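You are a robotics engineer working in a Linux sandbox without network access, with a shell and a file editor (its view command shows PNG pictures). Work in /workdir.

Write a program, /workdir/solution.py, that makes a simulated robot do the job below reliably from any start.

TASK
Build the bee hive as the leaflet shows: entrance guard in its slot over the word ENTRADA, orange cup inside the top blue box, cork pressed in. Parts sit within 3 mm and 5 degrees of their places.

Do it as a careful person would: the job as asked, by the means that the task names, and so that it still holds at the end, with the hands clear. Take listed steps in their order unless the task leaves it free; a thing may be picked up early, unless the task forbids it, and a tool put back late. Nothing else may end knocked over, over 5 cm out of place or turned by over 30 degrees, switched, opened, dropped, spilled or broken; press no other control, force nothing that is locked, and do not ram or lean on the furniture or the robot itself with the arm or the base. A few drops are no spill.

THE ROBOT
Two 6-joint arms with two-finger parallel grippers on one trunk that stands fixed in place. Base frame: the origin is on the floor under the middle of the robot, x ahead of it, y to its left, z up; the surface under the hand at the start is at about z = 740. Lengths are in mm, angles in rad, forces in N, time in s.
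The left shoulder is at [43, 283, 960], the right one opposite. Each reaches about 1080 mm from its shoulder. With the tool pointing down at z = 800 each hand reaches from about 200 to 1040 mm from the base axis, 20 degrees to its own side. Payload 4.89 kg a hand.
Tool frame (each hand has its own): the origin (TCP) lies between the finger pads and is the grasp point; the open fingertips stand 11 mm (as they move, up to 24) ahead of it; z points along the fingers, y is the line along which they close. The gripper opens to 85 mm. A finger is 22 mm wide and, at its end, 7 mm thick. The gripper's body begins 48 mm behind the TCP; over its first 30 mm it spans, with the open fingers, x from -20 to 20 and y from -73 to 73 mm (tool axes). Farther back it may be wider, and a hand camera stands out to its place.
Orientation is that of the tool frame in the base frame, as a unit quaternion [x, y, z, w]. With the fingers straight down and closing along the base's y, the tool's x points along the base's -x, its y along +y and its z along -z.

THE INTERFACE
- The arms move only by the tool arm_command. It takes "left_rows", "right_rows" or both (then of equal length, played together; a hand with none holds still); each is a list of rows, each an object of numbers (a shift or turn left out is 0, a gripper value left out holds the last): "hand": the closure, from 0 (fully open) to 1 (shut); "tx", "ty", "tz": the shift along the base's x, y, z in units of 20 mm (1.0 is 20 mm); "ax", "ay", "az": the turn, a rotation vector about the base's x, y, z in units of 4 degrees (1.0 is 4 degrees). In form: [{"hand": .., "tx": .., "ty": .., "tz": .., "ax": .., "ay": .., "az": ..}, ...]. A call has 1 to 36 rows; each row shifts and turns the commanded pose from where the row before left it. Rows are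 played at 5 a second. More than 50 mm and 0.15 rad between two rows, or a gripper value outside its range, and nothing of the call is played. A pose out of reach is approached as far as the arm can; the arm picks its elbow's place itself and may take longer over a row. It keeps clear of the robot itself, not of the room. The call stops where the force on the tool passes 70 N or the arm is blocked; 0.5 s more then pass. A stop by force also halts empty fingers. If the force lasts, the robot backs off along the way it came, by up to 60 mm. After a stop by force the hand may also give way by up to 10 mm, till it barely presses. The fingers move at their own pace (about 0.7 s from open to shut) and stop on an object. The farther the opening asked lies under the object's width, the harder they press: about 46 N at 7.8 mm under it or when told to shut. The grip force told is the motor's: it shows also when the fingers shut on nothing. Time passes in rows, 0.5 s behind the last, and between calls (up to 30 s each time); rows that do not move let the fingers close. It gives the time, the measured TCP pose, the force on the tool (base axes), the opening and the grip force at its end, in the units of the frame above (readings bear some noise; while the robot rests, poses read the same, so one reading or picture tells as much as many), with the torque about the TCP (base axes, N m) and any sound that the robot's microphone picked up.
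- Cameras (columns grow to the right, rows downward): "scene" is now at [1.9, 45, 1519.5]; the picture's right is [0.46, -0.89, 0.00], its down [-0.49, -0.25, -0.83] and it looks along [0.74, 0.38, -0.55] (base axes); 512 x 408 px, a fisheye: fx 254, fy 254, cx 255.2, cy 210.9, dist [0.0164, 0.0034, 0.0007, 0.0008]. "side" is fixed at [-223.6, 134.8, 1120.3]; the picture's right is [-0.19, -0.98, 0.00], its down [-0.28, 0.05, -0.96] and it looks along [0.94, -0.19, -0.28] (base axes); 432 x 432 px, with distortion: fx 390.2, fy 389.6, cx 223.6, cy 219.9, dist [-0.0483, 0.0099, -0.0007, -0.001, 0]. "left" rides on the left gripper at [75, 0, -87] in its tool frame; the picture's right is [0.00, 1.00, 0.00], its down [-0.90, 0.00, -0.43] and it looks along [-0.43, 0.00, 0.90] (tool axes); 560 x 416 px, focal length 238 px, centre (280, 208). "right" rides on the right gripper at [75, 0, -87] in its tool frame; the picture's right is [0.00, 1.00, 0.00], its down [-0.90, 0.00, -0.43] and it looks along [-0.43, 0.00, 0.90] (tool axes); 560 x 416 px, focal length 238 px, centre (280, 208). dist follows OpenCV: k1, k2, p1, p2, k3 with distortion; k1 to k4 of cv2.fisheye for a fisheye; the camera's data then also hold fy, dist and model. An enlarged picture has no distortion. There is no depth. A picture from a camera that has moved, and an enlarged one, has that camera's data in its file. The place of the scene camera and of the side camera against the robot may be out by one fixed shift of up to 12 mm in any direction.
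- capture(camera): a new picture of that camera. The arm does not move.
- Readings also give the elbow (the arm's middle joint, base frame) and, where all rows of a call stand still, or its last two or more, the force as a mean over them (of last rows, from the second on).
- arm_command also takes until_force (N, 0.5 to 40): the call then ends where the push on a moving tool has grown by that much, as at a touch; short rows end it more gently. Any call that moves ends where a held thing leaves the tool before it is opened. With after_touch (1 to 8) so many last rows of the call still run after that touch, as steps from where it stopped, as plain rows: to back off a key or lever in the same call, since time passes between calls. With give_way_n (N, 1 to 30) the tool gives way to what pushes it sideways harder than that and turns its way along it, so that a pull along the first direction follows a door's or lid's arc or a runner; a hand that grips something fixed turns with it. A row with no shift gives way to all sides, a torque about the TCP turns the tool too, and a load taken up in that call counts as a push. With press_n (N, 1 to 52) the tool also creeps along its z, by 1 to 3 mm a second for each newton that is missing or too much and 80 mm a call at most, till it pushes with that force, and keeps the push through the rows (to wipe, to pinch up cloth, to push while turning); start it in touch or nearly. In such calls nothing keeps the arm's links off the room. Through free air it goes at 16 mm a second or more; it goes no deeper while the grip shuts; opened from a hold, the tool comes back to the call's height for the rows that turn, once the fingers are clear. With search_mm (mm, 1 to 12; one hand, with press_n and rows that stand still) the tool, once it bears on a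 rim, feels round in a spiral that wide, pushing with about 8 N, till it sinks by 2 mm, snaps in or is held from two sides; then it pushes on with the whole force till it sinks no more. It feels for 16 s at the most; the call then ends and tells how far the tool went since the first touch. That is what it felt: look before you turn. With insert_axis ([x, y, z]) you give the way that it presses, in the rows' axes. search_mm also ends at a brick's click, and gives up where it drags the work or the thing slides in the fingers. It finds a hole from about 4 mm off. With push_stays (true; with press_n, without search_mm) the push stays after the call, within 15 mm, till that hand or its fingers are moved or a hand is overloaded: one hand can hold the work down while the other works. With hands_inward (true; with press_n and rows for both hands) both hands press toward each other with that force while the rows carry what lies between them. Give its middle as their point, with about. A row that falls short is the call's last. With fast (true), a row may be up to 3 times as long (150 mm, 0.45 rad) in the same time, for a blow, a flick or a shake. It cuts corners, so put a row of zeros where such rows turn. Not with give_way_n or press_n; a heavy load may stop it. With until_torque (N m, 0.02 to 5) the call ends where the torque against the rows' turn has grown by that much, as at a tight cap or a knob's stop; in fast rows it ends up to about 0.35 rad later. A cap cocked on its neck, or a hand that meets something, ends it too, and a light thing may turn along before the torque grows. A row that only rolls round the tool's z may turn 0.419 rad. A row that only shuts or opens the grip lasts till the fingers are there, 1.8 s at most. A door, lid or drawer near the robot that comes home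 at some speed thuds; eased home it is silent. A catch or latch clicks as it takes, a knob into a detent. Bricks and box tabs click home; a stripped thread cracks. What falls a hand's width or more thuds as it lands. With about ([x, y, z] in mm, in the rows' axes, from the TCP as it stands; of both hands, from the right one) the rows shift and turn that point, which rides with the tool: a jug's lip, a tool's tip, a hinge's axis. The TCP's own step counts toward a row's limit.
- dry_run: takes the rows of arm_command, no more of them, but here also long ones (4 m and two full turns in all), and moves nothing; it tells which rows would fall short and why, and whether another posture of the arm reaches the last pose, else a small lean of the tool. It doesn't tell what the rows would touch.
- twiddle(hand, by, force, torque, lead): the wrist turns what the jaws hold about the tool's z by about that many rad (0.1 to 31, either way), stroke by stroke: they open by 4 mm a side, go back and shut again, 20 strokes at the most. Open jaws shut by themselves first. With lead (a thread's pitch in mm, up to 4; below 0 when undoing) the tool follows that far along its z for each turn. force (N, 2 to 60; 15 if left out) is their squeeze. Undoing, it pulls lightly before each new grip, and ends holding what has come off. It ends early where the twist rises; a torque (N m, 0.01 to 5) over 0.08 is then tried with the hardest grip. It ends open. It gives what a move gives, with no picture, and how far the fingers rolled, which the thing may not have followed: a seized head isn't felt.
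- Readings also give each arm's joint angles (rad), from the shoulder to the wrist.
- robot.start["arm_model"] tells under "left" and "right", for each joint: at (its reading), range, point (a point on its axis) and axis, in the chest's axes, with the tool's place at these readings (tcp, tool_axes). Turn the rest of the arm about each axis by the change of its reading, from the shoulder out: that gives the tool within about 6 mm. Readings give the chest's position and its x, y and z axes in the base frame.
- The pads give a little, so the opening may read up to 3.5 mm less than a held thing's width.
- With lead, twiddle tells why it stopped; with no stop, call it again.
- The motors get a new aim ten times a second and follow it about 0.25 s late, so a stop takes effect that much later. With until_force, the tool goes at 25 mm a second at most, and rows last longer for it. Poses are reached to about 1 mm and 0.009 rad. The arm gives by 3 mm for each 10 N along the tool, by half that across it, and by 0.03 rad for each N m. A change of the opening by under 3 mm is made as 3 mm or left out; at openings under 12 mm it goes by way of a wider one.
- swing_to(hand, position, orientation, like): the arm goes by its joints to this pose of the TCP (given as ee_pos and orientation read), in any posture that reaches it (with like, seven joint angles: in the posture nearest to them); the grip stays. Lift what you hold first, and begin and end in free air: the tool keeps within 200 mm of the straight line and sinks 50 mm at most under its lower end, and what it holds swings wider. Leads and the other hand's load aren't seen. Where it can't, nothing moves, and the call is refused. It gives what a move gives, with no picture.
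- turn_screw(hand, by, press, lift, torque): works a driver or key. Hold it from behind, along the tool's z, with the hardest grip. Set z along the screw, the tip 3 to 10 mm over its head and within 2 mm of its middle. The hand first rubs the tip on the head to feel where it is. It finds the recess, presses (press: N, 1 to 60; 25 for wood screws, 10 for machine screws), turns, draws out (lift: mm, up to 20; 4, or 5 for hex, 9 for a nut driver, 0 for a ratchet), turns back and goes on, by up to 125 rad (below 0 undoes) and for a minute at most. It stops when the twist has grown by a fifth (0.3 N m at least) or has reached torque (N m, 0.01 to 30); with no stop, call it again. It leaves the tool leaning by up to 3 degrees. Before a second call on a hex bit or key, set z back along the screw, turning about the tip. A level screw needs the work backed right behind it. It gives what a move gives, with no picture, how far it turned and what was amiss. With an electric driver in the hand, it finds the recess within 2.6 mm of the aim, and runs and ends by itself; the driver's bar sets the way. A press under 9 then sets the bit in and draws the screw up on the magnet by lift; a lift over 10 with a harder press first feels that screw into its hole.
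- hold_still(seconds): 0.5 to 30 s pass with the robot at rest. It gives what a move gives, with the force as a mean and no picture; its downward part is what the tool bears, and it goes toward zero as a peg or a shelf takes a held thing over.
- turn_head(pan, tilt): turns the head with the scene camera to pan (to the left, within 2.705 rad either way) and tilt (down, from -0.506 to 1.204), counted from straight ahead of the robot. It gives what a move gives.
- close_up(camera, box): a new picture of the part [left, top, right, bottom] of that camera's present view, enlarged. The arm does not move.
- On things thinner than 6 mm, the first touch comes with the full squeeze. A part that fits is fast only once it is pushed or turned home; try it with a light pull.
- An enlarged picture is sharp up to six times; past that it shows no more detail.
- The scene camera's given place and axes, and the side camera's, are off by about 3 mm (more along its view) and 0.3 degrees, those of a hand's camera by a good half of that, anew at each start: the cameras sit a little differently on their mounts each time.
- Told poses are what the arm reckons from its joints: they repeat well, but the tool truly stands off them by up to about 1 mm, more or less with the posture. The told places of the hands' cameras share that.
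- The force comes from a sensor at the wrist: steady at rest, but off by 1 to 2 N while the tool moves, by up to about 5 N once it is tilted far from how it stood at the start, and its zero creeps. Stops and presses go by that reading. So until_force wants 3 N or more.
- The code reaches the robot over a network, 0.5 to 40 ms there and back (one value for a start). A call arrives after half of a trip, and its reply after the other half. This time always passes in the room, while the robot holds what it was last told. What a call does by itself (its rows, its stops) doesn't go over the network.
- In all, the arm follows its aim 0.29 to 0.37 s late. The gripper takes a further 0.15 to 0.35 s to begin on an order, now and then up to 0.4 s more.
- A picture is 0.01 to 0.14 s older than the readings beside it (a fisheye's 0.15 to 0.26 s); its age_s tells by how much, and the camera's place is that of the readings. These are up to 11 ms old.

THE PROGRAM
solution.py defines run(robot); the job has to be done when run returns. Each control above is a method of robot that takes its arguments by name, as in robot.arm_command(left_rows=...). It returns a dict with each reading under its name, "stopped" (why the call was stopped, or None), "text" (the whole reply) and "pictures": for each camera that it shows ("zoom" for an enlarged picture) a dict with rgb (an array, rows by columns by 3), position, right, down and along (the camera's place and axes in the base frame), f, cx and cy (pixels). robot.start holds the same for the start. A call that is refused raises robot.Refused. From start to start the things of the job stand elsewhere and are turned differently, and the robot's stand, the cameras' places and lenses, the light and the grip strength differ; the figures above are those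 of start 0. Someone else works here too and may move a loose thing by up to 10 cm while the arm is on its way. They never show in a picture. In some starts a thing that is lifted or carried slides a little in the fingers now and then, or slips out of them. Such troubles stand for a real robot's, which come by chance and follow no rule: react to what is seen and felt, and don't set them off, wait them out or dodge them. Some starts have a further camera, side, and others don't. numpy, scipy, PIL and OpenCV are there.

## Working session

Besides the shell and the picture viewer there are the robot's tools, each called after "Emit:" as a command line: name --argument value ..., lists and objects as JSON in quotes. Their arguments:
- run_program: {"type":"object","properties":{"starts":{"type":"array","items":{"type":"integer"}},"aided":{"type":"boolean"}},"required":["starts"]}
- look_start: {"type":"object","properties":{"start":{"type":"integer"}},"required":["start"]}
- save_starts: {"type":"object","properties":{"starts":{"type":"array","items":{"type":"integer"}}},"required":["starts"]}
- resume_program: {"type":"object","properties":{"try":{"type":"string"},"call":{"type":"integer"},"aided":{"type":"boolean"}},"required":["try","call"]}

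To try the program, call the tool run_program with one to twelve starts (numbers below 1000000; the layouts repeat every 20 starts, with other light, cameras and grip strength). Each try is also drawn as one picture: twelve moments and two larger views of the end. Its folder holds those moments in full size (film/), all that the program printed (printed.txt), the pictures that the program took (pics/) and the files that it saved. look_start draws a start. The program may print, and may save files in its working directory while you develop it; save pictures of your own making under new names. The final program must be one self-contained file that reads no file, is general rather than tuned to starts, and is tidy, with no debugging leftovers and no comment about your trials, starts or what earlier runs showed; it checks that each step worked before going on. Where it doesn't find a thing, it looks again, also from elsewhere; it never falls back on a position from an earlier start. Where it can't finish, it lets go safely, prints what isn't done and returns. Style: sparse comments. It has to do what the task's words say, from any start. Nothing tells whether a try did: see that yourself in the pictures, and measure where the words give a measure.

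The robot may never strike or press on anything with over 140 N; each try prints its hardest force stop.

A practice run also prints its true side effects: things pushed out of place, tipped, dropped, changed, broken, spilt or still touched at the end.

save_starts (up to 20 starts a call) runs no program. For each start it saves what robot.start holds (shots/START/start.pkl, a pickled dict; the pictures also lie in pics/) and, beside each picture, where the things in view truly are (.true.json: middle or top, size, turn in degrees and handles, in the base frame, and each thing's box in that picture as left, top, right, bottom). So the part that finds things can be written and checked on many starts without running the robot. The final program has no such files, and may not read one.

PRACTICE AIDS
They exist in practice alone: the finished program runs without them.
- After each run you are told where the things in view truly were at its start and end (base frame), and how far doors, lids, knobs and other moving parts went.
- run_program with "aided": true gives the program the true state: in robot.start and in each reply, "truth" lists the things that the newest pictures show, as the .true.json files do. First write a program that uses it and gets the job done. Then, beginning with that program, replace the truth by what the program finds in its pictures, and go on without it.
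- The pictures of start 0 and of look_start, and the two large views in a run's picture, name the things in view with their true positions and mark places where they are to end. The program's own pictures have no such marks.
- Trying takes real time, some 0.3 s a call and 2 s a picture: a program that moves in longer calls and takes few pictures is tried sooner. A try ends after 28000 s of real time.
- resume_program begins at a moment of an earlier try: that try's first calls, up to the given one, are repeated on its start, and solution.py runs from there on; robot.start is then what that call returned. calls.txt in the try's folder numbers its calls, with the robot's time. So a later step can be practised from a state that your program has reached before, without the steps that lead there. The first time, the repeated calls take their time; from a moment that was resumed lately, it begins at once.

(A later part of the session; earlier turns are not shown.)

```bash
cd /workdir; cat src/70_plan.py; sed -n 296,436p src/80_job.py
```

```text
# ---------------------------------------------------------------- grasps

class Grasp:
    """The tool in a part's frame, given by the point between the shut fingertips."""

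    def __init__(self, tips, rotation, width, opening, squeeze, cost=0.0):
        self.pose = frame(tips) @ rotation @ frame(-Z * fingertip(width))
        self.width, self.opening, self.squeeze, self.cost = width, opening, squeeze, cost


def corner_dip(tilt):
    return 11 * abs(math.sin(math.radians(tilt)))


def wall_grasps(shape):
    for quarter, flip, tilt in itertools.product(range(4), (0, 180), (0, -12, 12, -24, 24, -36, 36, -48, 48)):
        side = turn(Z, 90 * quarter)
        tips = carry(side, (0, -(OUTER + INNER) / 2, shape.height - 25 + corner_dip(tilt)))
        yield Grasp(tips, side @ turn(Z, flip) @ DOWN @ turn(Y, tilt), OUTER - INNER, 40, 0)


def cleat_grasps():
    for x, flip, tilt in itertools.product((-44, 44), (90, -90), (0, -10, 10, -20, 20, -35, 35, -50, 50)):
        yield Grasp((x, 0, 24.5 + corner_dip(tilt)), turn(Z, flip) @ DOWN @ turn(Y, tilt), 16, 38, 0)


def round_grasps(height, past, width, squeeze):
    for yaw, tilt in itertools.product(range(0, 360, 15), (0, 15, 30, 45, 60, 90, 120, 135, 150, 180)):
        for sign in (1, -1) if 0 < tilt < 180 else (1,):
            rotation = turn(Z, yaw) @ DOWN @ turn(Y, sign * tilt)
            reach = past if tilt % 90 == 0 else past - 0.55 * corner_dip(min(tilt % 90, 45))
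            yield Grasp(height * Z + reach * rotation[:3, 2], rotation, width, width + 15, squeeze)


def lying_grasps(shape, heights, past, width, squeeze):
    """For a round part that lies close to something: near one of its ends, or from end to end."""
    for yaw, sign in itertools.product(range(0, 360, 15), (1, -1)):
        rotation = turn(Z, yaw) @ DOWN @ turn(Y, sign * 90)
        tips = past * rotation[:3, 2]
        for height in heights:
            yield Grasp(height * Z + tips, rotation, width, width + 8, squeeze, 3)
        rotation = rotation @ turn(Z, 90)
        for aside in (-4, 0, 4) if shape is CORK else (0,):
            yield Grasp(shape.middle + tips + aside * rotation[:3, 0], rotation, shape.height - 0.6,
                        shape.height + 9, shape.height - width + squeeze, 3 + abs(aside) / 4)


def guard_grasps():
    for flip, tilt in itertools.product((90, -90), (-20, -10, 0, 10, 19, 28, 38, 50)):
        yield Grasp((0, -2.5, 30.5), turn(X, -tilt) @ turn(Z, flip) @ DOWN, 40, 56, 36, 0.8 * (flip > 0))
    for flip, tilt in itertools.product((90, -90), (-32, -42)):
        yield Grasp((0, 0.3 - corner_dip(90 + tilt), 33), turn(X, -tilt) @ turn(Z, flip) @ DOWN, 40, 54, 36, 2)
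    yield from edge_grasps((70, 90, 110), (0,), 14, 3)
    for flip, roll in itertools.product((0, 180), np.arange(0, 360, 22.5)):
        rotation = turn(Y, roll) @ turn(Z, flip) @ DOWN
        yield Grasp(20 * Z - 12.5 * rotation[:3, 2], rotation, 4, 18, 0, 3)


def edge_grasps(tilts, shifts, play, cost):
    """By two edges of the guard's plate, whichever way up it is."""
    for flip, quarter, tilt, shift in itertools.product((90, -90), range(4), tilts, shifts):
        side = turn(Y, 90 * quarter)
        rotation, width = side @ turn(X, -tilt) @ turn(Z, flip) @ DOWN, 44 if quarter % 2 else 40
        yield Grasp(22 * Z + shift * side[:3, 2] + 4 * rotation[:3, 2], rotation, width, width + play, width - 4, cost)


def spout_grasps(clearance, opening, cost):
    ways = [(0, 45), (0, 60), *itertools.product(range(0, 360, 30), (0, 25))]
    for flip, (roll, tilt) in itertools.product((90, -90), ways):
        rotation = turn(Y, roll) @ turn(X, 90 - tilt) @ turn(Z, flip) @ DOWN
        dip = corner_dip(tilt)
        yield Grasp(18 * Z + carry(turn(Y, roll), (0, -2 - clearance - dip, -0.6 * dip)), rotation, 11, opening, 6, cost)


def fitting(shape, *families):
    """The grasps that keep the open gripper off the part itself."""
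    def room(grasp):
        spheres = np.vstack([pads(grasp.opening), knuckles(grasp.opening), HOUSING, CAMERA])
        return own_solids(shape).gaps(moved(grasp.pose, spheres)).min()

    return [grasp for grasp in itertools.chain(*families) if room(grasp) > 2]


GRASPS = {shape: fitting(shape, wall_grasps(shape)) for shape in (YELLOW, GREEN, BLUE)}
GRASPS.update({LID: fitting(LID, cleat_grasps()), GUARD: fitting(GUARD, guard_grasps(), spout_grasps(4.6, 21, 2)),
               CUP: fitting(CUP, round_grasps(16, 7, 36, 33)), CORK: fitting(CORK, round_grasps(18.5, 6, 24, 16))})
SPARE_GRASPS = {GUARD: fitting(GUARD, edge_grasps(range(-45, 136, 15), (0, 10, 17), 6, 5), spout_grasps(8, 17, 4)),
                CUP: fitting(CUP, lying_grasps(CUP, (3, 23), 7, 36, 33)),
                CORK: fitting(CORK, lying_grasps(CORK, (6, 12, 18.5, 25, 31), 6, 24, 16))}


# ---------------------------------------------------------------- planning

LOOSE_HEIGHT = 62.0


@functools.cache
def body(opening):
    """The gripper's spheres with their safety margins, and the room that each would like beyond."""
    groups = ((pads(opening), 1, 6), (knuckles(opening), 3, 14), (HOUSING, 6, 25), (CAMERA, 6, 25))
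    return (np.vstack([spheres + [0, 0, 0, margin] for spheres, margin, _ in groups]),
            np.concatenate([np.full(len(spheres), wish) for spheres, _, wish in groups]))


def laden(hand):
    """The spheres of a gripper and its load."""
    own = body(hand.opening)[0]
    return np.vstack([own, balls(carry(hand.hold, hand.load.shape.points[::2]), 3)]) if hand.load else own


def lean(pose):
    return angle_between(pose[:3, 2], -Z)


class Plan:
    def __init__(self, cost, hand, grasp, goal, drop):
        self.cost, self.hand, self.grasp, self.goal, self.drop = cost, hand, grasp, goal, drop
        self.start = self.later = None

    @property
    def total(self):
        return self.cost + 2 * self.later


class Planner:
    """Judges poses and paths of a hand among the given things."""

    def __init__(self, world, placed):
        self.level, self.solids = world.level, Solids(placed)
        self.unknown, self.inland, self.known = Solids(world.posts), world.inland, {}

    def gaps(self, spheres):
        return np.minimum(self.solids.gaps(spheres), spheres[:, 2] - spheres[:, 3] - self.level)

    @staticmethod
    def spheres(hand, angles, own):
        pose, links = hand.arm.place(angles)
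        return np.vstack([moved(pose, own), links + [0, 0, 0, 12]])

    def strain(self, hand, pose, opening):
        """How awkward a pose is; infinite where it is out of reach or touches something."""
        if lean(pose) > 62:
            return np.inf
        angles, spare = hand.arm.solve(pose)
        if spare < 3:
            return np.inf
        own, wish = body(opening)
        spheres = self.spheres(hand, angles, own)
        gaps = self.gaps(spheres)
        if gaps.min() < 0:
            return np.inf
        cramped = 1 - min(1.0, (gaps[:len(own)] / wish).min(), gaps[len(own):].min() / 40)
        unknown = max(0.0, 1 - self.unknown.gaps(spheres, 30).min() / 30)
        return (3 * cramped ** 2 + 3 * min(unknown, 2) ** 2 + 2 * max(0, 1 - spare / 60) ** 2 + (lean(pose) / 35) ** 2
                + (angles[0] / 1.2) ** 2 + (angles[5] / 3) ** 2 / 2 + max(0, 1 - (hand.arm.roll_limit - abs(angles[5])) / 0.5))

    def line(self, hand, a, b, own):
        """Gaps of each sphere at steps along a straight move, or None out of reach."""
        count = max(1, math.ceil(difference(a, b)[0] / 14))
        solved = [hand.arm.solve(between(a, b, k / count)) for k in range(count + 1)]
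        if min(spare for _, spare in solved[1:]) < 2:
            return None
        return self.gaps(np.vstack([self.spheres(hand, angles, own) for angles, _ in solved])).reshape(count + 1, -1)

    def can_move(self, hand, a, b, opening):
        gaps = self.line(hand, a, b, body(opening)[0])
        return gaps is not None and gaps.min() >= 0

    def over(self, shape, pose, tool, opening):
        """A tool pose lifted till the fingers are clear of a part and of all loose things."""
        height = max(carry(pose, shape.points)[:, 2].max() + 22, self.level + LOOSE_HEIGHT + 10)
        return shifted(tool, Z * max(0, height - carry(tool, pads(opening)[:, :3])[:, 2].min()))

    def way_out(self, hand, shape, pose, tool, opening):
        """Poses that lead the open fingers off a part and over it: straight up, or first back along the fingers."""
        part, fingers = Solids([(shape, pose)]), np.vstack([pads(opening), knuckles(opening)])
        for back in (0, 12, 24, 40):
            near = tool @ frame(-back * Z)
            over = self.over(shape, pose, near, opening)
            passed = np.vstack([moved(between(near, over, share), fingers) for share in np.linspace(0.05, 1, 20)])
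            if (part.gaps(passed, 5).min() > 1.5 and self.can_move(hand, near, over, opening)
                    and self.can_move(hand, tool, near, opening)):
                return [near] * bool(back) + [over]
        return None

    def way_in(self, hand, thing, grasp):
        key = thing.pose.tobytes(), hand, grasp
            pose = thing.pose @ grasp.pose
            way = self.way_out(hand, thing.shape, thing.pose, pose, grasp.opening)
            self.known[key] = way and self.can_reach(hand, way[-1], grasp.opening) and [*way[::-1], pose]

    def holds(self, hands, thing):
        """The hands and grasps that have room at a thing, with their costs."""
        key = thing.pose.tobytes()
            holds = []
            for grasps in GRASPS, SPARE_GRASPS:
                if all(cost > 3 for cost, _, _ in holds):
                    holds += [(grasp.cost + self.strain(hand, thing.pose @ grasp.pose, grasp.opening), hand, grasp)
                              for hand, grasp in itertools.product(hands, grasps.get(thing.shape, ()))]
            self.known[key] = [hold for hold in holds if hold[0] < np.inf]

    def transfer(self, hands, thing, goals, most_drop=0.0):
        """The best hand, grasp and goal for moving a thing."""
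        options, known = [], {}
        for (cost, hand, grasp), goal in itertools.product(self.holds(hands, thing), goals):
            pose = goal @ grasp.pose
            key = hand, grasp.opening, np.rint(pose[:3] * [50, 50, 50, 2] + 0.01).astype(int).tobytes()
            if key not in known:
                known[key] = self.release(hand, pose, grasp, most_drop)
            if known[key][0] < np.inf:
                options.append(Plan(cost + known[key][0], hand, grasp, goal, known[key][1]))
        for plan in sorted(options, key=lambda p: p.cost)[:200]:
            end = shifted(plan.goal, plan.drop * Z)
            way = self.way_in(plan.hand, thing, plan.grasp)
            if way and self.way_out(plan.hand, thing.shape, end, end @ plan.grasp.pose, plan.grasp.opening):
                plan.start = way[0]
                return plan
        return None

    def release(self, hand, pose, grasp, most_drop):
        """The lowest height over a pose, up to most_drop, at which the hand has room, with its strain."""
        if not most_drop:
            return self.strain(hand, pose, grasp.opening), 0.0
        strain = self.strain(hand, shifted(pose, (most_drop + 4) * Z), grasp.opening)
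        for drop in np.arange(0, most_drop + 0.1) if strain < np.inf else ():
            if all(self.strain(hand, shifted(pose, drop * Z), w) < np.inf for w in (grasp.width, grasp.opening)):
                return strain + (drop / 16) ** 2, drop
        return np.inf, 0.0

    def drags(self, thing):
        """Shifts along which a part could slide into the open, the best first."""
        shape, found = thing.shape, []
        tight = min(self.solids.room_for(shape, shifted(thing.pose, 3 * Z)), 0.5) - 1
        for yaw in range(0, 360, 15):
            for distance in range(8, 90, 8):
                shift = distance * turn(Z, yaw)[:3, 0]
                pose = shifted(thing.pose, shift + 3 * Z)
                if (self.solids.room_for(shape, pose) < tight or self.inland(pose[:3, 3]) < 50
                        or self.solids.sink(carry(pose, shape.points), self.level).min() > 28):
                    break
                rolling = np.linalg.norm(np.cross(pose[:3, 2], shift)) * shape.rolls(pose)
                room = self.solids.gaps(balls(thing.middle + shift + np.outer((15, 40), Z), 0), 55).sum()
                found.append((distance / 5 + 2 * max(0, rolling - 14) - room, shift))
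        return [shift for _, shift in sorted(found, key=lambda f: f[0]) if np.linalg.norm(shift) > 15]

    def drag(self, hands, thing):
        """A hand, its pose with the shut fingertips on top of a part, and a shift that draws the part along."""
        sky = (thing.middle + 50 * Z)[None]
        top = sky[0] - Z * Solids([(thing.shape, thing.pose)]).sink(sky, self.level)[0]
        touches = []
        for hand, yaw, tilt, roll in itertools.product(hands, range(0, 360, 30), range(0, 61, 12), range(0, 360, 90)):
            rotation = turn(Z, yaw) @ turn(Y, -tilt) @ turn(Z, roll) @ DOWN
            tip = np.r_[np.sign(rotation[2, :2].round(3)) * (-9, -5), fingertip(0)]
            pose = frame(top) @ rotation @ frame(-tip)
            touches.append((self.strain(hand, shifted(pose, 3 * Z), 0), hand, pose))
        touches = [(hand, pose) for strain, hand, pose in sorted(touches, key=lambda t: t[0])[:30]
                   if strain < np.inf and self.can_reach(hand, self.over(thing.shape, thing.pose, pose, 0), 0)]
        for shift, (hand, pose) in itertools.product(self.drags(thing)[:30], touches):
            low, high = shifted(pose, 3 * Z), self.over(thing.shape, thing.pose, pose, 0)
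            corners = high, low, shifted(low, shift), shifted(high, shift)
            if all(self.can_move(hand, a, b, 0) for a, b in zip(corners, corners[1:])):
                return hand, pose, shift
        return None

    def leads(self, hand, a, b, own):
        """Whether a straight move is free, or at least comes no nearer to what it starts beside."""
        gaps = self.line(hand, a, b, own)
        return gaps is not None and (gaps >= np.minimum(gaps[0] - 1.5, 0)).all()

    def exits(self, hand, pose, own):
        """Poses over this one that a straight move reaches, with the way's length."""
        inward = unit((hand.arm.root - pose[:3, 3]) * [1, 1, 0])
        found = [(0.0, pose)]
        for rise in (25, 55, 100, 160, 230, 310):
            for pull in (0, 0.25 * rise, 0.6 * rise, 1.2 * rise):
                via = shifted(pose, rise * Z + pull * inward)
                if self.leads(hand, pose, via, own):
                    found.append((rise + pull, via))
                    break
        return found

    def sidesteps(self, hand, pose, own):
        """Ways out of a narrow place: a little up, and then aside to where there is most room."""
        found = []
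        for (rise, up), yaw, distance in itertools.product(self.exits(hand, pose, own)[:3], range(0, 360, 15), (100, 190)):
            via = shifted(up, distance * turn(Z, yaw)[:3, 0])
            angles, spare = hand.arm.solve(via)
            if spare > 2 and self.is_free(hand, [angles], own, 4, False) and self.leads(hand, up, via, own):
                room = self.solids.gaps(self.spheres(hand, angles, own), 40).min() + min(spare, 80) / 2
                found.append((rise / 5 + distance / 20 - room, [pose, up, via] if rise else [pose, via]))
        return [way for _, way in sorted(found, key=lambda f: f[0])[:2]]

    def sweep(self, hand, start, goal, own):
        """Legs that lead up from start, over by the joints and down to goal."""
        pairs = sorted(itertools.product(self.exits(hand, start, own), self.exits(hand, goal, own)),
                       key=lambda pair: pair[0][0] + pair[1][0])
        for wary, room in ((True, 14), (True, 4), (False, 4)):
            for (out, a), (back, b) in pairs:
                first, last = hand.arm.solve(a)[0], hand.arm.solve(b)[0]
                count = max(1, math.ceil(np.abs((last - first) * [1000, 900, 700, 350, 350, 150]).max() / 20))
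                path = np.linspace(first, last, count + 1)
                if all(self.is_free(hand, path[k::4], own, room, wary) for k in range(min(4, len(path)))):
                    over = [hand.arm.place(angles)[0] for angles in path[2:-1:2]] + [b]
                    return [[a]] * bool(out) + [over] + [[goal]] * bool(back)
        return None

    def route(self, hand, goal, start=None, own=None):
        """Legs of a free path, each a list of poses; high enough to pass over any loose part."""
        start, own = (hand.pose, laden(hand)) if start is None else (start, own)
        legs = self.sweep(hand, start, goal, own)
        if legs is not None:
            return legs
        for out, back in itertools.product(*([[pose]] + self.sidesteps(hand, pose, own) for pose in (start, goal))):
            legs = len(out + back) > 2 and self.sweep(hand, out[-1], back[-1], own)
            if legs:
                return [[pose] for pose in out[1:]] + legs + [[pose] for pose in back[-2::-1]]
        return None

    def can_reach(self, hand, pose, opening):
        return self.route(hand, pose, hand.park, body(opening)[0]) is not None

    def lifts(self, hand, goal):
        """Ways that lead from low beside a high goal up and across to it."""
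        own, ways = laden(hand), []
        sink = moved(goal, own)[:, 2].min() - self.level - LOOSE_HEIGHT - 10
        for yaw in range(0, 360, 30) if sink > 30 else ():
            free = []
            for distance in range(90, 250, 30):
                high = shifted(goal, distance * turn(Z, yaw)[:3, 0])
                low = shifted(high, -sink * Z)
                up = self.line(hand, high, low, own)
                if up is not None and up.min() > 14 and self.unknown.gaps(moved(low, own)).min() > 5:
                    across = self.line(hand, goal, high, own)
                    free += [[low, high, goal]] * (across is not None and bool(across.min() > 4))
            ways += free[:3:2]
        return ways

    def hazard(self, hand, poses):
        """The harm that a fall could do along a path: more from high up, near the brink and behind the hive."""
        shape = hand.load.shape
        middles = [carry(pose @ hand.hold, shape.middle) for pose in poses]
        points = np.vstack([np.linspace(a, b, 1 + round(np.linalg.norm(b - a) / 5))[1:] for a, b in zip(middles, middles[1:])])
        brink = np.maximum(0, (270 if shape.round else 150) - np.array([self.inland(point) for point in points])) / 60
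        behind = np.maximum(0, points[:, 0] - middles[-1][0]) / 40
        return ((points[:, 2] - self.level) / 100) ** 2 @ (1 + brink + behind)

    def delivery(self, hand, goal):
        """Legs of the path on which a load comes to a goal most safely."""
        routes = [(self.route(hand, way[0]), way[1:]) for way in [[goal], *self.lifts(hand, goal)]]
        return min((legs + [rest] for legs, rest in routes if legs), default=None,
                   key=lambda legs: self.hazard(hand, [hand.pose, *itertools.chain(*legs)]))

    def is_free(self, hand, path, own, room, wary):
        spheres = np.vstack([self.spheres(hand, angles, own) for angles in path])
        return ((spheres[:, 2] - spheres[:, 3]).min() > self.level + LOOSE_HEIGHT - 2
                and self.solids.gaps(spheres, room + 1).min() > room
                and not (wary and self.unknown.gaps(spheres, room + 1).min() < room))

    def vantages(self, hands, thing, others, rotations=None, distances=(1.0,)):
        """Poses from which a hand camera sees a thing well, the best first."""
        reach = 60 + 0.8 * thing.shape.radius
        found = []
        for hand in hands:
            spots = [(35, 0, reach * distance) for distance in distances]
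            if hand.load:
                spots = itertools.product((20, 65, 110), (0, -70, 70, -130, 130), (reach * 0.75, reach * 1.1, reach * 1.5))
            turns = rotations or [turn(Z, yaw) @ turn(Y, -tilt) @ DOWN
                                  for yaw in range(0, 360, 30) for tilt in (0, 20, 40)]
            for rotation, spot in itertools.product(turns, spots):
                pose = frame(thing.middle) @ frame(rotation=rotation[:3, :3]) @ frame(-np.array(spot))
                strain = self.strain(hand, pose, hand.opening)
                solids = Solids(others + ([(hand.load.shape, pose @ hand.hold)] if hand.load else []))
                if strain == np.inf or (hand.load and self.gaps(balls(
                        carry(pose @ hand.hold, hand.load.shape.points), 20)).min() < 0):
                    continue
                view = hand.preview(pose)
                in_sight = view.edges(thing.shape, thing.pose, solids)[4]
                distance = np.linalg.norm(view.eye - thing.middle)
                turned = difference(pose, rotations[0])[1] if rotations else 0
                found.append((0.5 * strain + 6 * (1 - in_sight) + distance / 100 + turned / 30, hand, pose))
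        return [(hand, pose) for _, hand, pose in sorted(found, key=lambda f: f[0])]
        trace("held", shape.name, fit, thing.pose, view=view, axes=axes)  #D
        if fit.edge < 0.6:
            raise Trouble("it cannot be made out in the fingers")
        thing.pose, hand.hold = fit.pose, inverse(view.tool) @ fit.pose
        return view

    # ------------------------------------------------------------ choosing

    def ideal(self, step):
        """A part's place if everything under it sat exactly in the middle."""
        below = next((s for s in self.steps if s.thing is step.parent), None)
        place = frame(step.place[:3, 3] * [1, step.thing.shape is GUARD, 1])
        return (self.ideal(below) if below else self.base.pose) @ place

    def goal(self, step):
        if not step.parent.placed and step.parent is not self.base:
            return self.ideal(step)
        parent = min((step.parent.pose @ twin for twin in step.parent.shape.twins),
                     key=lambda pose: difference(pose, self.base.pose)[1])
        return parent @ step.place

    def plan_step(self, step, planner):
        goals = [self.goal(step) @ twin for twin in step.thing.shape.twins]
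        return planner.transfer(self.hands, step.thing, goals, step.most_drop)

    def planner_at(self, step):
        """A planner for the room as it will be when a step's turn comes."""
        before = [s for s in self.steps[:self.steps.index(step)] if not s.thing.placed]
        return Planner(self.world, self.world.placed(step.thing, *[s.thing for s in before])
                       + [(s.thing.shape, self.ideal(s)) for s in before])

    def free_spots(self, thing, hand):
        """Places on the table with room round them and in easy reach, the best first."""
        ground, radius = self.world.ground, thing.shape.radius
        room = self.world.solids(thing).gaps(balls(ground + 10 * Z, radius), 80)
        hive = np.linalg.norm(ground - self.base.pose[:3, 3], axis=1)
        inland = np.array([self.world.inland(point) for point in ground])
        reach = np.linalg.norm((ground - hand.arm.root)[:, :2], axis=1)
        cost = -room / 25 + np.abs(reach - 600) / 150 + np.maximum(0, 220 - hive) / 40 + np.maximum(0, hive - 350) / 100
        cost += np.maximum(0, 130 - inland) / 50 + np.linalg.norm(ground - thing.middle, axis=1) / 600
        spots = []
        for k in np.argsort(cost):
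            if room[k] > 12 and hive[k] < 520 and all(np.linalg.norm(ground[k] - spot) > 75 for spot in spots):
                spots.append(ground[k])
        return spots[:12]

    def plan_staging(self, step, rest):
        """A move to a free spot of the table, and a way of resting there, from which the step is easier."""
        thing, shape, start = step.thing, step.thing.shape, step.thing.pose
        now, then, plans = self.planner(thing), self.planner_at(step), []

        def poses(spot, rest):
            yaws = [0] if shape.round and rest is shape.rests[0] else range(0, 360, 30)
            return [frame(spot) @ turn(Z, yaw) @ rest for yaw in yaws]

        def later_cost(spot):
            direct = self.plan_step(step, then)
            cost = direct.cost if direct else np.inf
            if cost > EASY and rest is not shape.rests[0]:
                again = now.transfer(self.hands, thing, poses(spot, shape.rests[0]))
                cost = min(cost, again.cost + 1 if again else np.inf)
            return cost

        holds = now.holds(self.hands, thing)
        for count, spot in enumerate(self.free_spots(thing, min(holds, key=lambda h: h[0])[1]) if holds else ()):
            for staged in poses(spot, rest):
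                plan = now.transfer(self.hands, thing, [staged @ twin for twin in shape.twins])
                if plan:
                    thing.pose = staged
                    plan.later, thing.pose = later_cost(spot), start
                    plans.append(plan)
            if any(plan.total < 3.5 + 1.5 * count for plan in plans) or (count > 5 and not plans):
                break
        return min((plan for plan in plans if plan.later < np.inf), key=lambda plan: plan.total, default=None)

    def choose(self, step):
        """The plan for a step's part: straight to its place, or first to a better spot."""
        shape = step.thing.shape
        plan = self.plan_step(step, self.planner_at(step))
        if plan and plan.cost < EASY and not (shape.round and lean(plan.goal @ plan.grasp.pose) > 20):
            return plan
        for rest in shape.rests:
            staging = self.plan_staging(step, rest)
            if staging and (plan is None or staging.later < plan.cost - 1):
                return staging
            if plan:
                break
        return plan

    # ------------------------------------------------------------ handling

    def pick(self, step, aside=False):
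        thing = step.thing
        for count in range(5):
            if thing.pose is None or thing.lost or (thing.shape is YELLOW and not thing.front_seen):
                self.seek(thing)
            plan = self.plan_staging(step, thing.shape.rests[0]) if aside else self.choose(step)
            trace("plan", thing.shape.name, plan, thing.pose)  #D
            if plan is None:
                self.make_room(thing)
                continue
            if plan.later is None and step is not self.current:
                return None
            hand, grasp, expected = plan.hand, plan.grasp, thing.pose
            on_hive = thing.fallen and np.linalg.norm((thing.middle - self.base.middle)[:2]) < 70 + thing.shape.radius
            if plan.later is None and step.parent.seen_by is not hand and (thing.shape.small or not on_hive):
                self.measure_parent(step, plan)
            self.reach(hand, plan.start, grasp.opening)
            if not self.examine(hand, thing, 150):
                continue
            distance, angle = difference(thing.pose, expected)
            way = self.planner(thing).way_in(hand, thing, grasp)
            if distance < 15 and angle < 10 and way and self.take(hand, thing, grasp, way, trusting=count > 2):
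                return plan
        if thing.shape.small and not thing.lost and not self.is_seated(step):
            self.drag(thing)
        raise Trouble("it could not be taken")

    def make_room(self, thing):
        """For a part that the fingers cannot get round: moves a loose neighbour away, or draws it into the open."""
        thing.lost, own = True, Solids([(thing.shape, thing.pose)])
        for step in self.to_do():
            other = step.thing
            if (other is not thing and other.pose is not None and not step.put_aside
                    and own.room_for(other.shape, other.pose) < 25
                    and (other.shape.small or np.abs(carry(inverse(other.pose), thing.middle)[:2]).max() > OUTER)):
                step.put_aside = True
                plan = self.pick(step, aside=True)
                self.put_down(plan.hand, plan.goal, plan.grasp.opening)
                return
        self.drag(thing)

    def drag(self, thing):
        found = self.planner(thing).drag(self.hands, thing) if thing.shape.small else None
        if found is None:
            raise Trouble("no way to take it")
        hand, pose, shift = found
        trace("drag", thing.shape.name, hand.name, lean(pose), shift)  #D
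        over = self.planner(thing).over(thing.shape, thing.pose, pose, 0)
        self.reach(hand, over, 0)
        if hand.follow([shifted(pose, 8 * Z)], 4, until_force=5):
```

Emit:
run_program --starts '[1019,1020,1021,1022,1023,1024]'

```text
start 1019: the program ran to its end; ended at 556 s after 292 calls; force stops 0; side effects: none; picture: runs/029_start1019/film.png
truly, at the start (base frame, mm): entrance guard middle [828.0, 238.0, 753.0], turned -11.0 degrees; brood box middle [862.0, -12.0, 766.0], turned 164.0 degrees; upper brood box middle [848.0, -318.0, 766.0], turned -85.0 degrees; honey super middle [688.0, 46.0, 761.0], turned -102.0 degrees; honey super middle [656.0, -322.0, 761.0], turned -94.0 degrees; feeder cup middle [715.0, 185.0, 753.0], turned 24.0 degrees; hive lid middle [731.0, -499.0, 760.0], turned -44.0 degrees; vent cork middle [857.0, 89.0, 752.0], turned 3.0 degrees; parts block middle [835.0, 155.0, 748.0], turned -90.0 degrees
truly, at the end (base frame, mm): entrance guard middle [713.0, -140.0, 799.0], turned -90.0 degrees; brood box middle [782.0, -140.0, 791.0], turned -90.0 degrees; upper brood box middle [786.0, -141.0, 836.0], turned -90.0 degrees; honey super middle [786.0, -140.0, 876.0], turned -90.0 degrees; honey super middle [787.0, -140.0, 911.0], turned -90.0 degrees; feeder cup middle [787.0, -140.0, 908.0], turned 39.0 degrees; hive lid middle [787.0, -140.0, 945.0], turned -90.0 degrees; vent cork middle [787.0, -140.0, 951.0], turned -69.0 degrees
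yellow box: in its place
guard: in its place
green box: in its place
blue box: in its place
blue box: in its place
cup: in its place
lid: in its place
cork: in its place

start 1020: the program ran to its end; ended at 673 s after 370 calls; force stops 0; side effects: none; picture: runs/029_start1020/film.png
truly, at the start (base frame, mm): entrance guard middle [448.0, 289.0, 753.0], turned 162.0 degrees; brood box middle [626.0, 158.0, 766.0], turned -73.0 degrees; upper brood box middle [863.0, -48.0, 766.0], turned -51.0 degrees; honey super middle [473.0, 67.0, 761.0], turned -130.0 degrees; honey super middle [723.0, -198.0, 761.0], turned 154.0 degrees; feeder cup middle [396.0, 150.0, 753.0], turned -41.0 degrees; hive lid middle [888.0, -319.0, 760.0], turned 168.0 degrees; vent cork middle [551.0, -73.0, 754.0], turned 122.0 degrees; parts block middle [516.0, 241.0, 748.0], turned -45.0 degrees; leaflet middle [847.0, 249.0, 873.0], turned -42.0 degrees
truly, at the end (base frame, mm): entrance guard middle [638.0, -55.0, 799.0], turned -45.0 degrees; brood box middle [687.0, -6.0, 791.0], turned -45.0 degrees; upper brood box middle [689.0, -3.0, 836.0], turned -45.0 degrees; honey super middle [689.0, -3.0, 876.0], turned -45.0 degrees; honey super middle [689.0, -4.0, 911.0], turned 135.0 degrees; feeder cup middle [689.0, -4.0, 908.0], turned -26.0 degrees; hive lid middle [689.0, -4.0, 945.0], turned 134.0 degrees; vent cork middle [689.0, -4.0, 951.0], turned 114.0 degrees; parts block middle [516.0, 241.0, 748.0], turned -45.0 degrees
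yellow box: in its place
guard: stopped on the way
guard: in its place
green box: it does not go in
green box: in its place
blue box: in its place
blue box: in its place
cup: in its place
lid: in its place
cork: in its place

start 1021: the program ran to its end; ended at 542 s after 280 calls; force stops 0; side effects: none; picture: runs/029_start1021/film.png
truly, at the start (base frame, mm): entrance guard middle [660.0, 308.0, 753.0], turned -94.0 degrees; brood box middle [861.0, 125.0, 766.0], turned -90.0 degrees; upper brood box middle [879.0, -176.0, 766.0], turned -12.0 degrees; honey super middle [677.0, 135.0, 761.0], turned -151.0 degrees; honey super middle [673.0, -290.0, 761.0], turned -9.0 degrees; feeder cup middle [914.0, -43.0, 753.0], turned -54.0 degrees; hive lid middle [904.0, -342.0, 760.0], turned 178.0 degrees; vent cork middle [992.0, 248.0, 754.0], turned 63.0 degrees; parts block middle [835.0, 255.0, 748.0], turned -90.0 degrees
truly, at the end (base frame, mm): entrance guard middle [713.0, -39.0, 799.0], turned -90.0 degrees; brood box middle [782.0, -40.0, 791.0], turned -90.0 degrees; upper brood box middle [785.0, -40.0, 836.0], turned -90.0 degrees; honey super middle [785.0, -40.0, 876.0], turned -90.0 degrees; honey super middle [785.0, -39.0, 911.0], turned -90.0 degrees; feeder cup middle [785.0, -39.0, 908.0], turned -54.0 degrees; hive lid middle [785.0, -39.0, 945.0], turned -90.0 degrees; vent cork middle [785.0, -39.0, 951.0], turned 33.0 degrees
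yellow box: in its place
guard: in its place
green box: in its place
blue box: in its place
blue box: in its place
cup: in its place
lid: in its place
cork: in its place

start 1022: the program ran to its end; ended at 542 s after 272 calls; force stops 0; side effects: none; picture: runs/029_start1022/film.png
truly, at the start (base frame, mm): entrance guard middle [913.0, 57.0, 753.0], turned -162.0 degrees; brood box middle [856.0, 176.0, 766.0], turned -100.0 degrees; upper brood box middle [865.0, -144.0, 766.0], turned -70.0 degrees; honey super middle [671.0, 195.0, 761.0], turned -89.0 degrees; honey super middle [671.0, -145.0, 761.0], turned -100.0 degrees; feeder cup middle [622.0, 6.0, 753.0], turned -115.0 degrees; hive lid middle [738.0, -336.0, 760.0], turned 52.0 degrees; vent cork middle [633.0, 59.0, 754.0], turned 100.0 degrees; feeder bottle middle [830.0, -595.0, 822.0], turned 180.0 degrees
truly, at the end (base frame, mm): entrance guard middle [712.0, 10.0, 799.0], turned -90.0 degrees; brood box middle [781.0, 10.0, 791.0], turned -90.0 degrees; upper brood box middle [785.0, 11.0, 836.0], turned -90.0 degrees; honey super middle [785.0, 10.0, 876.0], turned -90.0 degrees; honey super middle [785.0, 10.0, 911.0], turned -90.0 degrees; feeder cup middle [784.0, 10.0, 908.0], turned -116.0 degrees; hive lid middle [785.0, 11.0, 945.0], turned 90.0 degrees; vent cork middle [785.0, 11.0, 951.0], turned 87.0 degrees
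yellow box: in its place
guard: in its place
green box: in its place
blue box: in its place
blue box: in its place
cup: in its place
lid: in its place
cork: in its place

start 1023: the program ran to its end; ended at 480 s after 238 calls; force stops 0; side effects: none; picture: runs/029_start1023/film.png
truly, at the start (base frame, mm): entrance guard middle [679.0, 442.0, 753.0], turned 19.0 degrees; brood box middle [898.0, 226.0, 766.0], turned -14.0 degrees; upper brood box middle [934.0, -90.0, 766.0], turned 13.0 degrees; honey super middle [737.0, 253.0, 761.0], turned -173.0 degrees; honey super middle [749.0, -188.0, 761.0], turned 1.0 degrees; feeder cup middle [677.0, 386.0, 753.0], turned 27.0 degrees; hive lid middle [895.0, -364.0, 760.0], turned 165.0 degrees; vent cork middle [658.0, 91.0, 754.0], turned -8.0 degrees; feeder bottle middle [880.0, -545.0, 822.0], turned 180.0 degrees; perch ring middle [755.0, -680.0, 747.0], turned -90.0 degrees; parts block middle [885.0, 355.0, 748.0], turned -90.0 degrees
truly, at the end (base frame, mm): entrance guard middle [761.0, 58.0, 799.0], turned -90.0 degrees; brood box middle [831.0, 59.0, 791.0], turned -90.0 degrees; upper brood box middle [834.0, 59.0, 836.0], turned 90.0 degrees; honey super middle [835.0, 59.0, 911.0], turned -89.0 degrees; honey super middle [835.0, 59.0, 876.0], turned 91.0 degrees; feeder cup middle [835.0, 60.0, 908.0], turned -32.0 degrees; hive lid middle [835.0, 59.0, 945.0], turned -89.0 degrees; vent cork middle [835.0, 59.0, 951.0], turned -22.0 degrees
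yellow box: in its place
guard: in its place
green box: in its place
blue box: in its place
blue box: in its place
cup: in its place
lid: in its place
cork: in its place

start 1024: the program ran to its end; ended at 478 s after 249 calls; force stops 0; side effects: none; picture: runs/029_start1024/film.png
truly, at the start (base frame, mm): entrance guard middle [781.0, 224.0, 753.0], turned 58.0 degrees; brood box middle [912.0, 35.0, 766.0], turned -91.0 degrees; upper brood box middle [907.0, -283.0, 766.0], turned 167.0 degrees; honey super middle [717.0, -1.0, 761.0], turned 10.0 degrees; honey super middle [734.0, -284.0, 761.0], turned -109.0 degrees; feeder cup middle [705.0, 152.0, 753.0], turned 66.0 degrees; hive lid middle [946.0, -482.0, 760.0], turned -26.0 degrees; vent cork middle [661.0, -167.0, 754.0], turned -6.0 degrees
truly, at the end (base frame, mm): entrance guard middle [762.0, -140.0, 799.0], turned -90.0 degrees; brood box middle [831.0, -140.0, 791.0], turned -90.0 degrees; upper brood box middle [836.0, -140.0, 836.0], turned 90.0 degrees; honey super middle [836.0, -140.0, 911.0], turned 91.0 degrees; honey super middle [836.0, -140.0, 876.0], turned -90.0 degrees; feeder cup middle [836.0, -140.0, 908.0], turned 82.0 degrees; hive lid middle [836.0, -140.0, 945.0], turned 91.0 degrees; vent cork middle [836.0, -140.0, 951.0], turned 10.0 degrees
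yellow box: in its place
guard: in its place
green box: in its place
blue box: in its place
blue box: in its place
cup: in its place
lid: in its place
cork: in its place
```

```bash
cd /workdir; sed -n 66,135p runs/028_start1009/trace.txt | cut -c1-200
```

```text
c79 41s #43 check guard [[670.8, -39.2, 775.3] yaw -90.3 tilt 1.2 e0.96 c0.72 s0.72 m29] d[-0.2, -1.0, -1.2] w[1.3, -0.1, -0.4]
c79 41s plan green box [right cost 0.1 later None drop 0.0 place lean 0 cam -180 at [737.0, -39.0, 809.0]] from [773.0, -210.0, 740.0] lean 0
c82 41s #44 fixed yellow box [[734.9, -41.0, 764.2] yaw -90.0 tilt 0.0 e0.91 c0.82 s0.92 m72 r0] d[-1.0, -1.8, -0.2] w[0.0, -0.0, -0.1]
c85 41s #45 spot green box [[770.2, -212.1, 739.1] yaw 88.6 tilt 0.0 e0.97 c0.96 s0.89 m71] d[-3.1, -2.4, -0.9] w[0.0, 0.0, 0.0]
c88 42s #46 between green box [[770.6, -212.1, 739.4] yaw 88.7 tilt 0.1 e0.90 c0.97 s0.76 m47] d[0.3, -0.1, 0.4] w[0.0, 0.0, 0.1]
c89 42s grip 16.80 56.40 [-0.2, 0.4, 0.2]
c91 42s #47 held green box [[770.7, -212.5, 759.4] yaw 88.5 tilt 0.5 e0.89 c0.96 s0.79 m51] d[-0.3, -0.3, 0.2] w[-0.2, 0.1, 0.2]
c93 42s DROP green box 1.15 [744.42, -66.84, 882.44]
c93 42s TROUBLE green box let go on purpose
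c97 42s #48 spot blue box [[619.3, -202.9, 739.3] yaw 85.4 tilt 0.0 e0.98 c1.00 s0.96 m83] d[-4.8, -3.3, -0.7] w[-0.0, 0.0, 0.1]
c97 60s #49 spot green box [[773.6, -167.5, 768.8] yaw 67.5 tilt 38.2 e0.94 c0.98 s0.99 m49] d[22.9, -115.4, -53.2] w[37.4, -8.0, -21.8]
c97 60s #50 spot blue box [[619.1, -203.2, 738.6] yaw 85.4 tilt 0.1 e0.98 c1.00 s1.00 m98] d[-0.1, -0.1, -0.2] w[-0.0, 0.0, -0.0]
c97 61s plan green box [right cost 0.9 later None drop 0.0 place lean 24 cam 90 at [736.0, -41.0, 809.0]] from [774.0, -167.0, 769.0] lean 14
c100 61s #51 spot green box [[774.1, -165.2, 772.3] yaw 67.2 tilt 38.9 e0.94 c0.99 s0.96 m69] d[0.5, 2.0, 3.3] w[0.7, 0.1, -0.1]
c103 61s #52 between green box [[774.1, -165.5, 772.5] yaw 67.0 tilt 38.8 e0.92 c0.92 s0.74 m49] d[0.2, -0.3, 0.2] w[0.1, 0.4, 0.1]
c104 61s grip 16.80 56.50 [-0.9, 0.7, -1.7]
c106 61s #53 held green box [[773.9, -165.1, 792.9] yaw 66.8 tilt 38.8 e0.87 c0.95 s0.78 m45] d[-0.1, -1.0, -0.4] w[0.5, -0.0, 0.3]
c111 61s #54 held green box [[735.8, -41.9, 822.6] yaw -89.8 tilt 0.4 e0.89 c0.96 s0.78 m47] d[-0.0, -0.3, 0.5] w[0.2, -0.4, -0.2]
c113 61s lower [0.26, -0.02, 6.56] [-0.8, 0.7, -1.8] [-0.03, -0.17, -0.02]
c116 61s #55 held green box [[736.5, -41.6, 822.5] yaw -89.9 tilt 0.3 e0.88 c0.97 s0.78 m46] d[0.0, 0.2, 0.0] w[0.1, 0.0, 0.1]
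c118 61s lower [-0.05, -0.45, 6.67] [-1.3, 0.2, -0.5] [-0.02, -0.12, -0.05]
c121 61s #56 held green box [[736.6, -42.0, 823.3] yaw -89.8 tilt 0.2 e0.87 c0.96 s0.78 m45] d[0.0, 0.0, 0.0] w[0.0, -0.0, 0.0]
c123 61s lower [-0.43, -0.23, 6.81] [-0.5, 0.0, -1.0] [0.02, 0.03, 0.0]
c126 61s #57 held green box [[735.3, -41.1, 823.6] yaw -89.8 tilt 0.2 e0.87 c0.96 s0.78 m44] d[-0.0, -0.0, -0.0] w[-0.0, -0.1, -0.0]
c128 61s lower [0.24, 0.47, 6.7] [-1.3, -0.1, -2.3] [0.07, -0.33, -0.07]
c131 61s #58 held green box [[734.6, -41.7, 824.1] yaw -89.9 tilt 0.2 e0.88 c0.96 s0.77 m45] d[-0.0, 0.0, -0.0] w[-0.0, -0.0, -0.0]
c133 61s lower [-0.12, -0.73, 6.75] [-0.9, 0.8, -1.9] [0.05, -0.18, -0.08]
c136 62s #59 held green box [[737.3, -41.2, 823.1] yaw -89.9 tilt 0.2 e0.88 c0.96 s0.77 m45] d[-0.0, -0.0, 0.0] w[0.0, -0.0, -0.0]
c138 62s lower [0.75, 0.29, 6.92] [-1.3, 0.3, -0.7] [-0.02, -0.27, -0.08]
c141 62s #60 held green box [[736.9, -43.2, 822.9] yaw -89.9 tilt 0.2 e0.87 c0.96 s0.78 m45] d[0.0, -0.0, 0.0] w[-0.0, 0.0, 0.0]
c143 62s lower [-0.08, 0.77, 6.73] [-2.1, 0.3, -1.5] [0.02, -0.24, -0.12]
c146 62s #61 held green box [[737.0, -40.4, 824.6] yaw -89.9 tilt 0.5 e0.89 c0.96 s0.78 m47] d[-0.0, -0.0, -0.0] w[0.0, -0.1, -0.0]
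c148 62s lower [0.12, -0.11, 6.94] [-0.6, 0.9, -1.2] [-0.05, -0.11, -0.04]
c151 62s #62 held green box [[733.9, -39.9, 823.6] yaw -89.9 tilt 0.2 e0.89 c0.96 s0.77 m47] d[-0.0, -0.0, 0.0] w[0.0, -0.1, -0.1]
c153 62s lower [-0.38, 0.01, 4.21] [-2.2, -0.6, -3.4] [0.2, -0.25, -0.08]
c156 62s #63 held green box [[734.7, -42.2, 823.0] yaw -89.9 tilt 0.3 e0.87 c0.96 s0.78 m44] d[-0.0, -0.1, 0.0] w[-0.1, 0.1, 0.0]
c158 62s lower [-0.19, -0.47, 6.57] [-0.6, -0.1, -0.5] [0.02, 0.02, -0.05]
c159 62s TROUBLE green box it does not go in
c162 62s #64 spot lid [[703.4, -389.9, 740.3] yaw 39.4 tilt 0.0 e0.92 c0.94 s0.97 m68] d[0.4, -2.2, 0.3] w[0.0, 0.0, 0.2]
c163 62s #65 held green box [[793.6, -529.6, 811.7] yaw -0.1 tilt 0.4 e0.85 c0.97 s0.77 m41] d[-0.1, 0.2, -0.1] w[0.0, 0.1, 0.1]
c165 62s lower [0.95, -0.38, -0.4] [0.2, -0.5, -0.7] [-0.02, -0.08, 0.03]
c167 62s plan green box [right cost 0.2 later None drop 0.0 place lean 0 cam -90 at [736.0, -41.0, 809.0]] from [794.0, -530.0, 740.0] lean 0
c170 63s #66 spot green box [[795.8, -530.2, 739.0] yaw -0.2 tilt 0.0 e0.95 c0.99 s0.88 m76] d[1.5, -0.3, -1.0] w[-0.0, 0.0, -0.2]
c173 63s #67 between green box [[795.9, -530.4, 739.0] yaw -0.2 tilt 0.1 e0.88 c0.98 s0.76 m50] d[0.2, -0.2, 0.0] w[0.0, -0.0, -0.0]
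c174 63s grip 16.80 56.60 [0.0, 0.1, -0.2]
c176 63s #68 held green box [[795.1, -531.1, 759.4] yaw -0.3 tilt 0.4 e0.90 c0.96 s0.76 m51] d[0.1, -0.9, -1.2] w[0.5, 0.2, 0.0]
c180 63s #69 held green box [[735.5, -41.6, 822.9] yaw 90.0 tilt 0.2 e0.89 c0.96 s0.76 m48] d[-0.1, -0.0, 0.1] w[-0.1, 0.0, 0.1]
c182 63s lower [0.01, 0.45, 4.93] [0.1, 1.6, -1.8] [-0.22, 0.1, -0.01]
c185 63s #70 held green box [[735.7, -41.3, 823.2] yaw 90.0 tilt 0.3 e0.89 c0.95 s0.77 m48] d[-0.0, 0.0, 0.0] w[-0.0, -0.0, -0.0]
c187 63s lower [0.01, 0.14, 5.25] [-0.3, 2.2, -0.7] [-0.18, -0.01, 0.03]
c190 63s #71 held green box [[735.6, -41.4, 824.3] yaw 90.1 tilt 0.3 e0.87 c0.96 s0.76 m47] d[-0.1, 0.0, 0.1] w[0.1, -0.0, 0.0]
c192 63s lower [0.17, -0.31, 6.1] [0.4, 0.7, 0.8] [-0.19, 0.08, -0.01]
c195 63s #72 held green box [[735.3, -39.9, 823.2] yaw 90.1 tilt 0.1 e0.87 c0.96 s0.77 m45] d[0.1, 0.0, -0.0] w[-0.2, 0.1, 0.0]
c197 63s lower [-0.17, 0.24, -0.42] [-0.5, 0.7, -0.9] [-0.12, -0.04, -0.01]
c197 63s centre [-1.09, -0.97, -0.0] [-1.0, 0.35, -1.0] [-0.5, 0.7, -0.9]
c198 63s centre [0.07, -0.27, -0.0] [-1.0, 0.35, -1.0] [0.4, 0.2, -0.8]
c201 63s #73 check green box [[733.3, -40.4, 809.1] yaw 90.1 tilt 0.2 e0.92 c0.98 s0.79 m61] d[-0.6, -2.3, -0.1] w[-0.3, 0.1, -180.0]
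c203 64s #74 check green box [[733.1, -40.8, 809.2] yaw 90.2 tilt 0.3 e0.94 c0.93 s1.00 m72] d[-0.2, -2.6, 0.1] w[-0.2, 0.4, -179.8]
c205 64s #75 check green box [[732.7, -40.8, 809.2] yaw 90.2 tilt 0.3 e0.95 c0.94 s1.00 m74] d[-0.4, -2.8, 0.1] w[0.5, 0.1, -179.9]
c205 64s plan green box [right cost 0.1 later None drop 0.0 place lean 0 cam -180 at [736.0, -41.0, 809.0]] from [733.0, -41.0, 809.0] lean 0
c207 64s #76 spot green box [[733.4, -40.6, 809.2] yaw 90.2 tilt 0.2 e0.92 c0.96 s0.85 m72] d[0.7, -0.1, -0.1] w[0.5, 0.1, 0.1]
c210 64s #77 between green box [[733.6, -40.4, 809.5] yaw 90.2 tilt 0.3 e0.90 c0.97 s0.74 m50] d[0.2, 0.1, 0.4] w[0.0, 0.0, -0.0]
c211 64s grip 16.80 56.40 [0.1, 0.9, -0.6]
c213 64s #78 held green box [[732.9, -41.0, 828.8] yaw 90.5 tilt 0.4 e0.85 c0.96 s0.79 m47] d[0.1, -0.2, -0.2] w[-0.3, 0.1, -0.2]
c217 64s #79 held green box [[736.0, -40.7, 823.1] yaw 90.0 tilt 0.2 e0.84 c0.97 s0.79 m47] d[0.0, 0.0, -0.0] w[-0.1, 0.0, -0.0]
c219 64s lower [-0.11, 0.3, 5.18] [-1.4, 0.0, -0.1] [-0.04, -0.07, 0.03]
c222 64s #80 held green box [[737.0, -41.7, 823.6] yaw 89.9 tilt 0.2 e0.84 c0.96 s0.77 m45] d[0.1, 0.0, -0.4] w[-0.2, 0.0, -0.1]
c224 64s lower [-0.85, 0.62, 5.07] [-1.0, -0.2, 0.1] [-0.04, -0.05, 0.0]
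c227 64s #81 held green box [[734.7, -42.8, 823.3] yaw 90.1 tilt 0.5 e0.85 c0.97 s0.77 m46] d[0.0, 0.0, -0.1] w[0.0, -0.0, -0.0]
c229 64s lower [0.41, 0.55, 5.34] [-0.7, 1.3, 0.0] [-0.13, -0.13, 0.04]
```

```bash
cd /workdir; ls runs/029_start1020 | head; cat dev/calls.py; head -c 1500 runs/029_start1020/calls.txt; grep -n -i -E "left the tool|stopped" runs/029_start1020/calls.txt | cut -c1-200 | head -40
```

```text
calls.txt
film
film.png
pics
printed.txt
solution.py
# calls.py RUN a b : the calls of a run with their replies
import sys,glob,pickle,numpy as np
log=pickle.load(open(glob.glob('/workdir/runs/'+sys.argv[1]+'*')[0]+'/log.pkl','rb'))
for i in range(int(sys.argv[2]),int(sys.argv[3])+1):
    n,k,r=log[i]
    if n!='arm_command': print(i,n); continue
    h='left' if 'left_rows' in k else 'right'; rows=k[h+'_rows']
    tot=np.array([[x.get(a,0) for a in ('tx','ty','tz')] for x in rows]).sum(0)*20
    print(i,h,len(rows),tot.round(1),rows[0].get('hand',''),{a:b for a,b in k.items() if 'rows' not in a},'t',r['time'],r[h+'_ee_pos'],r[h+'_ft_force'],r[h+'_wrist_torque'],'gap',r[h+'_finger_gap'],r.get('heard'),(r['stopped'] or '')[:int(sys.argv[4]) if len(sys.argv)>4 else 60])
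1 2.4 s arm_command
2 4.8 s arm_command
3 6.0 s turn_head
4 6.0 s close_up
5 7.4 s turn_head
6 7.4 s close_up
7 9.1 s turn_head
8 9.1 s close_up
9 43.3 s arm_command
10 43.4 s capture
11 45.6 s arm_command
12 45.6 s close_up
13 49.5 s arm_command
14 49.6 s close_up
15 56.3 s arm_command
16 56.3 s close_up
17 62.5 s arm_command
18 68.3 s arm_command
19 68.3 s capture
20 70.6 s arm_command
21 70.6 s close_up
22 74.5 s arm_command
23 74.6 s close_up
24 81.3 s arm_command
25 81.3 s close_up
26 87.5 s arm_command
27 91.1 s arm_command
28 91.2 s capture
29 91.2 s close_up
30 95.1 s arm_command
31 95.1 s capture
32 95.2 s close_up
33 101.4 s arm_command
34 106.8 s arm_command
35 106.8 s capture
36 106.9 s close_up
37 113.4 s arm_command
38 119.8 s arm_command
39 119.8 s close_up
40 122.2 s arm_command
41 124.8 s arm_command
42 124.8 s capture
43 125.9 s arm_command
44 128.8 s arm_command
45 128.8 s close_up
46 130.8 s arm_command
47 132.3 s arm_command
48 132.3 s close_up
49 133.6 s arm_command
50 135.8 s arm_command
51 136.8 s arm_command
52 138.7 s arm_command
53 138.7 s close_up
54 139.9 s arm_command
55 143.1 s arm_command
56 144.8 s arm_command
57 146.8 s arm_command
58 147.0 s close_up
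59 152.4 s arm_command
60 154.1 s arm_command
61 154.1 s capture
62 154.2 s close_up
63 155.8 s arm_command
64 158.9 s arm_command
65 158.9 s close_up
66 160.9 s arm_command
67 162.4 s arm_command
68 162.4 s close_up
69 163.7 s arm_command
70 170.1 s arm_command
71 171.8 s arm_command
72 172.7 s
```

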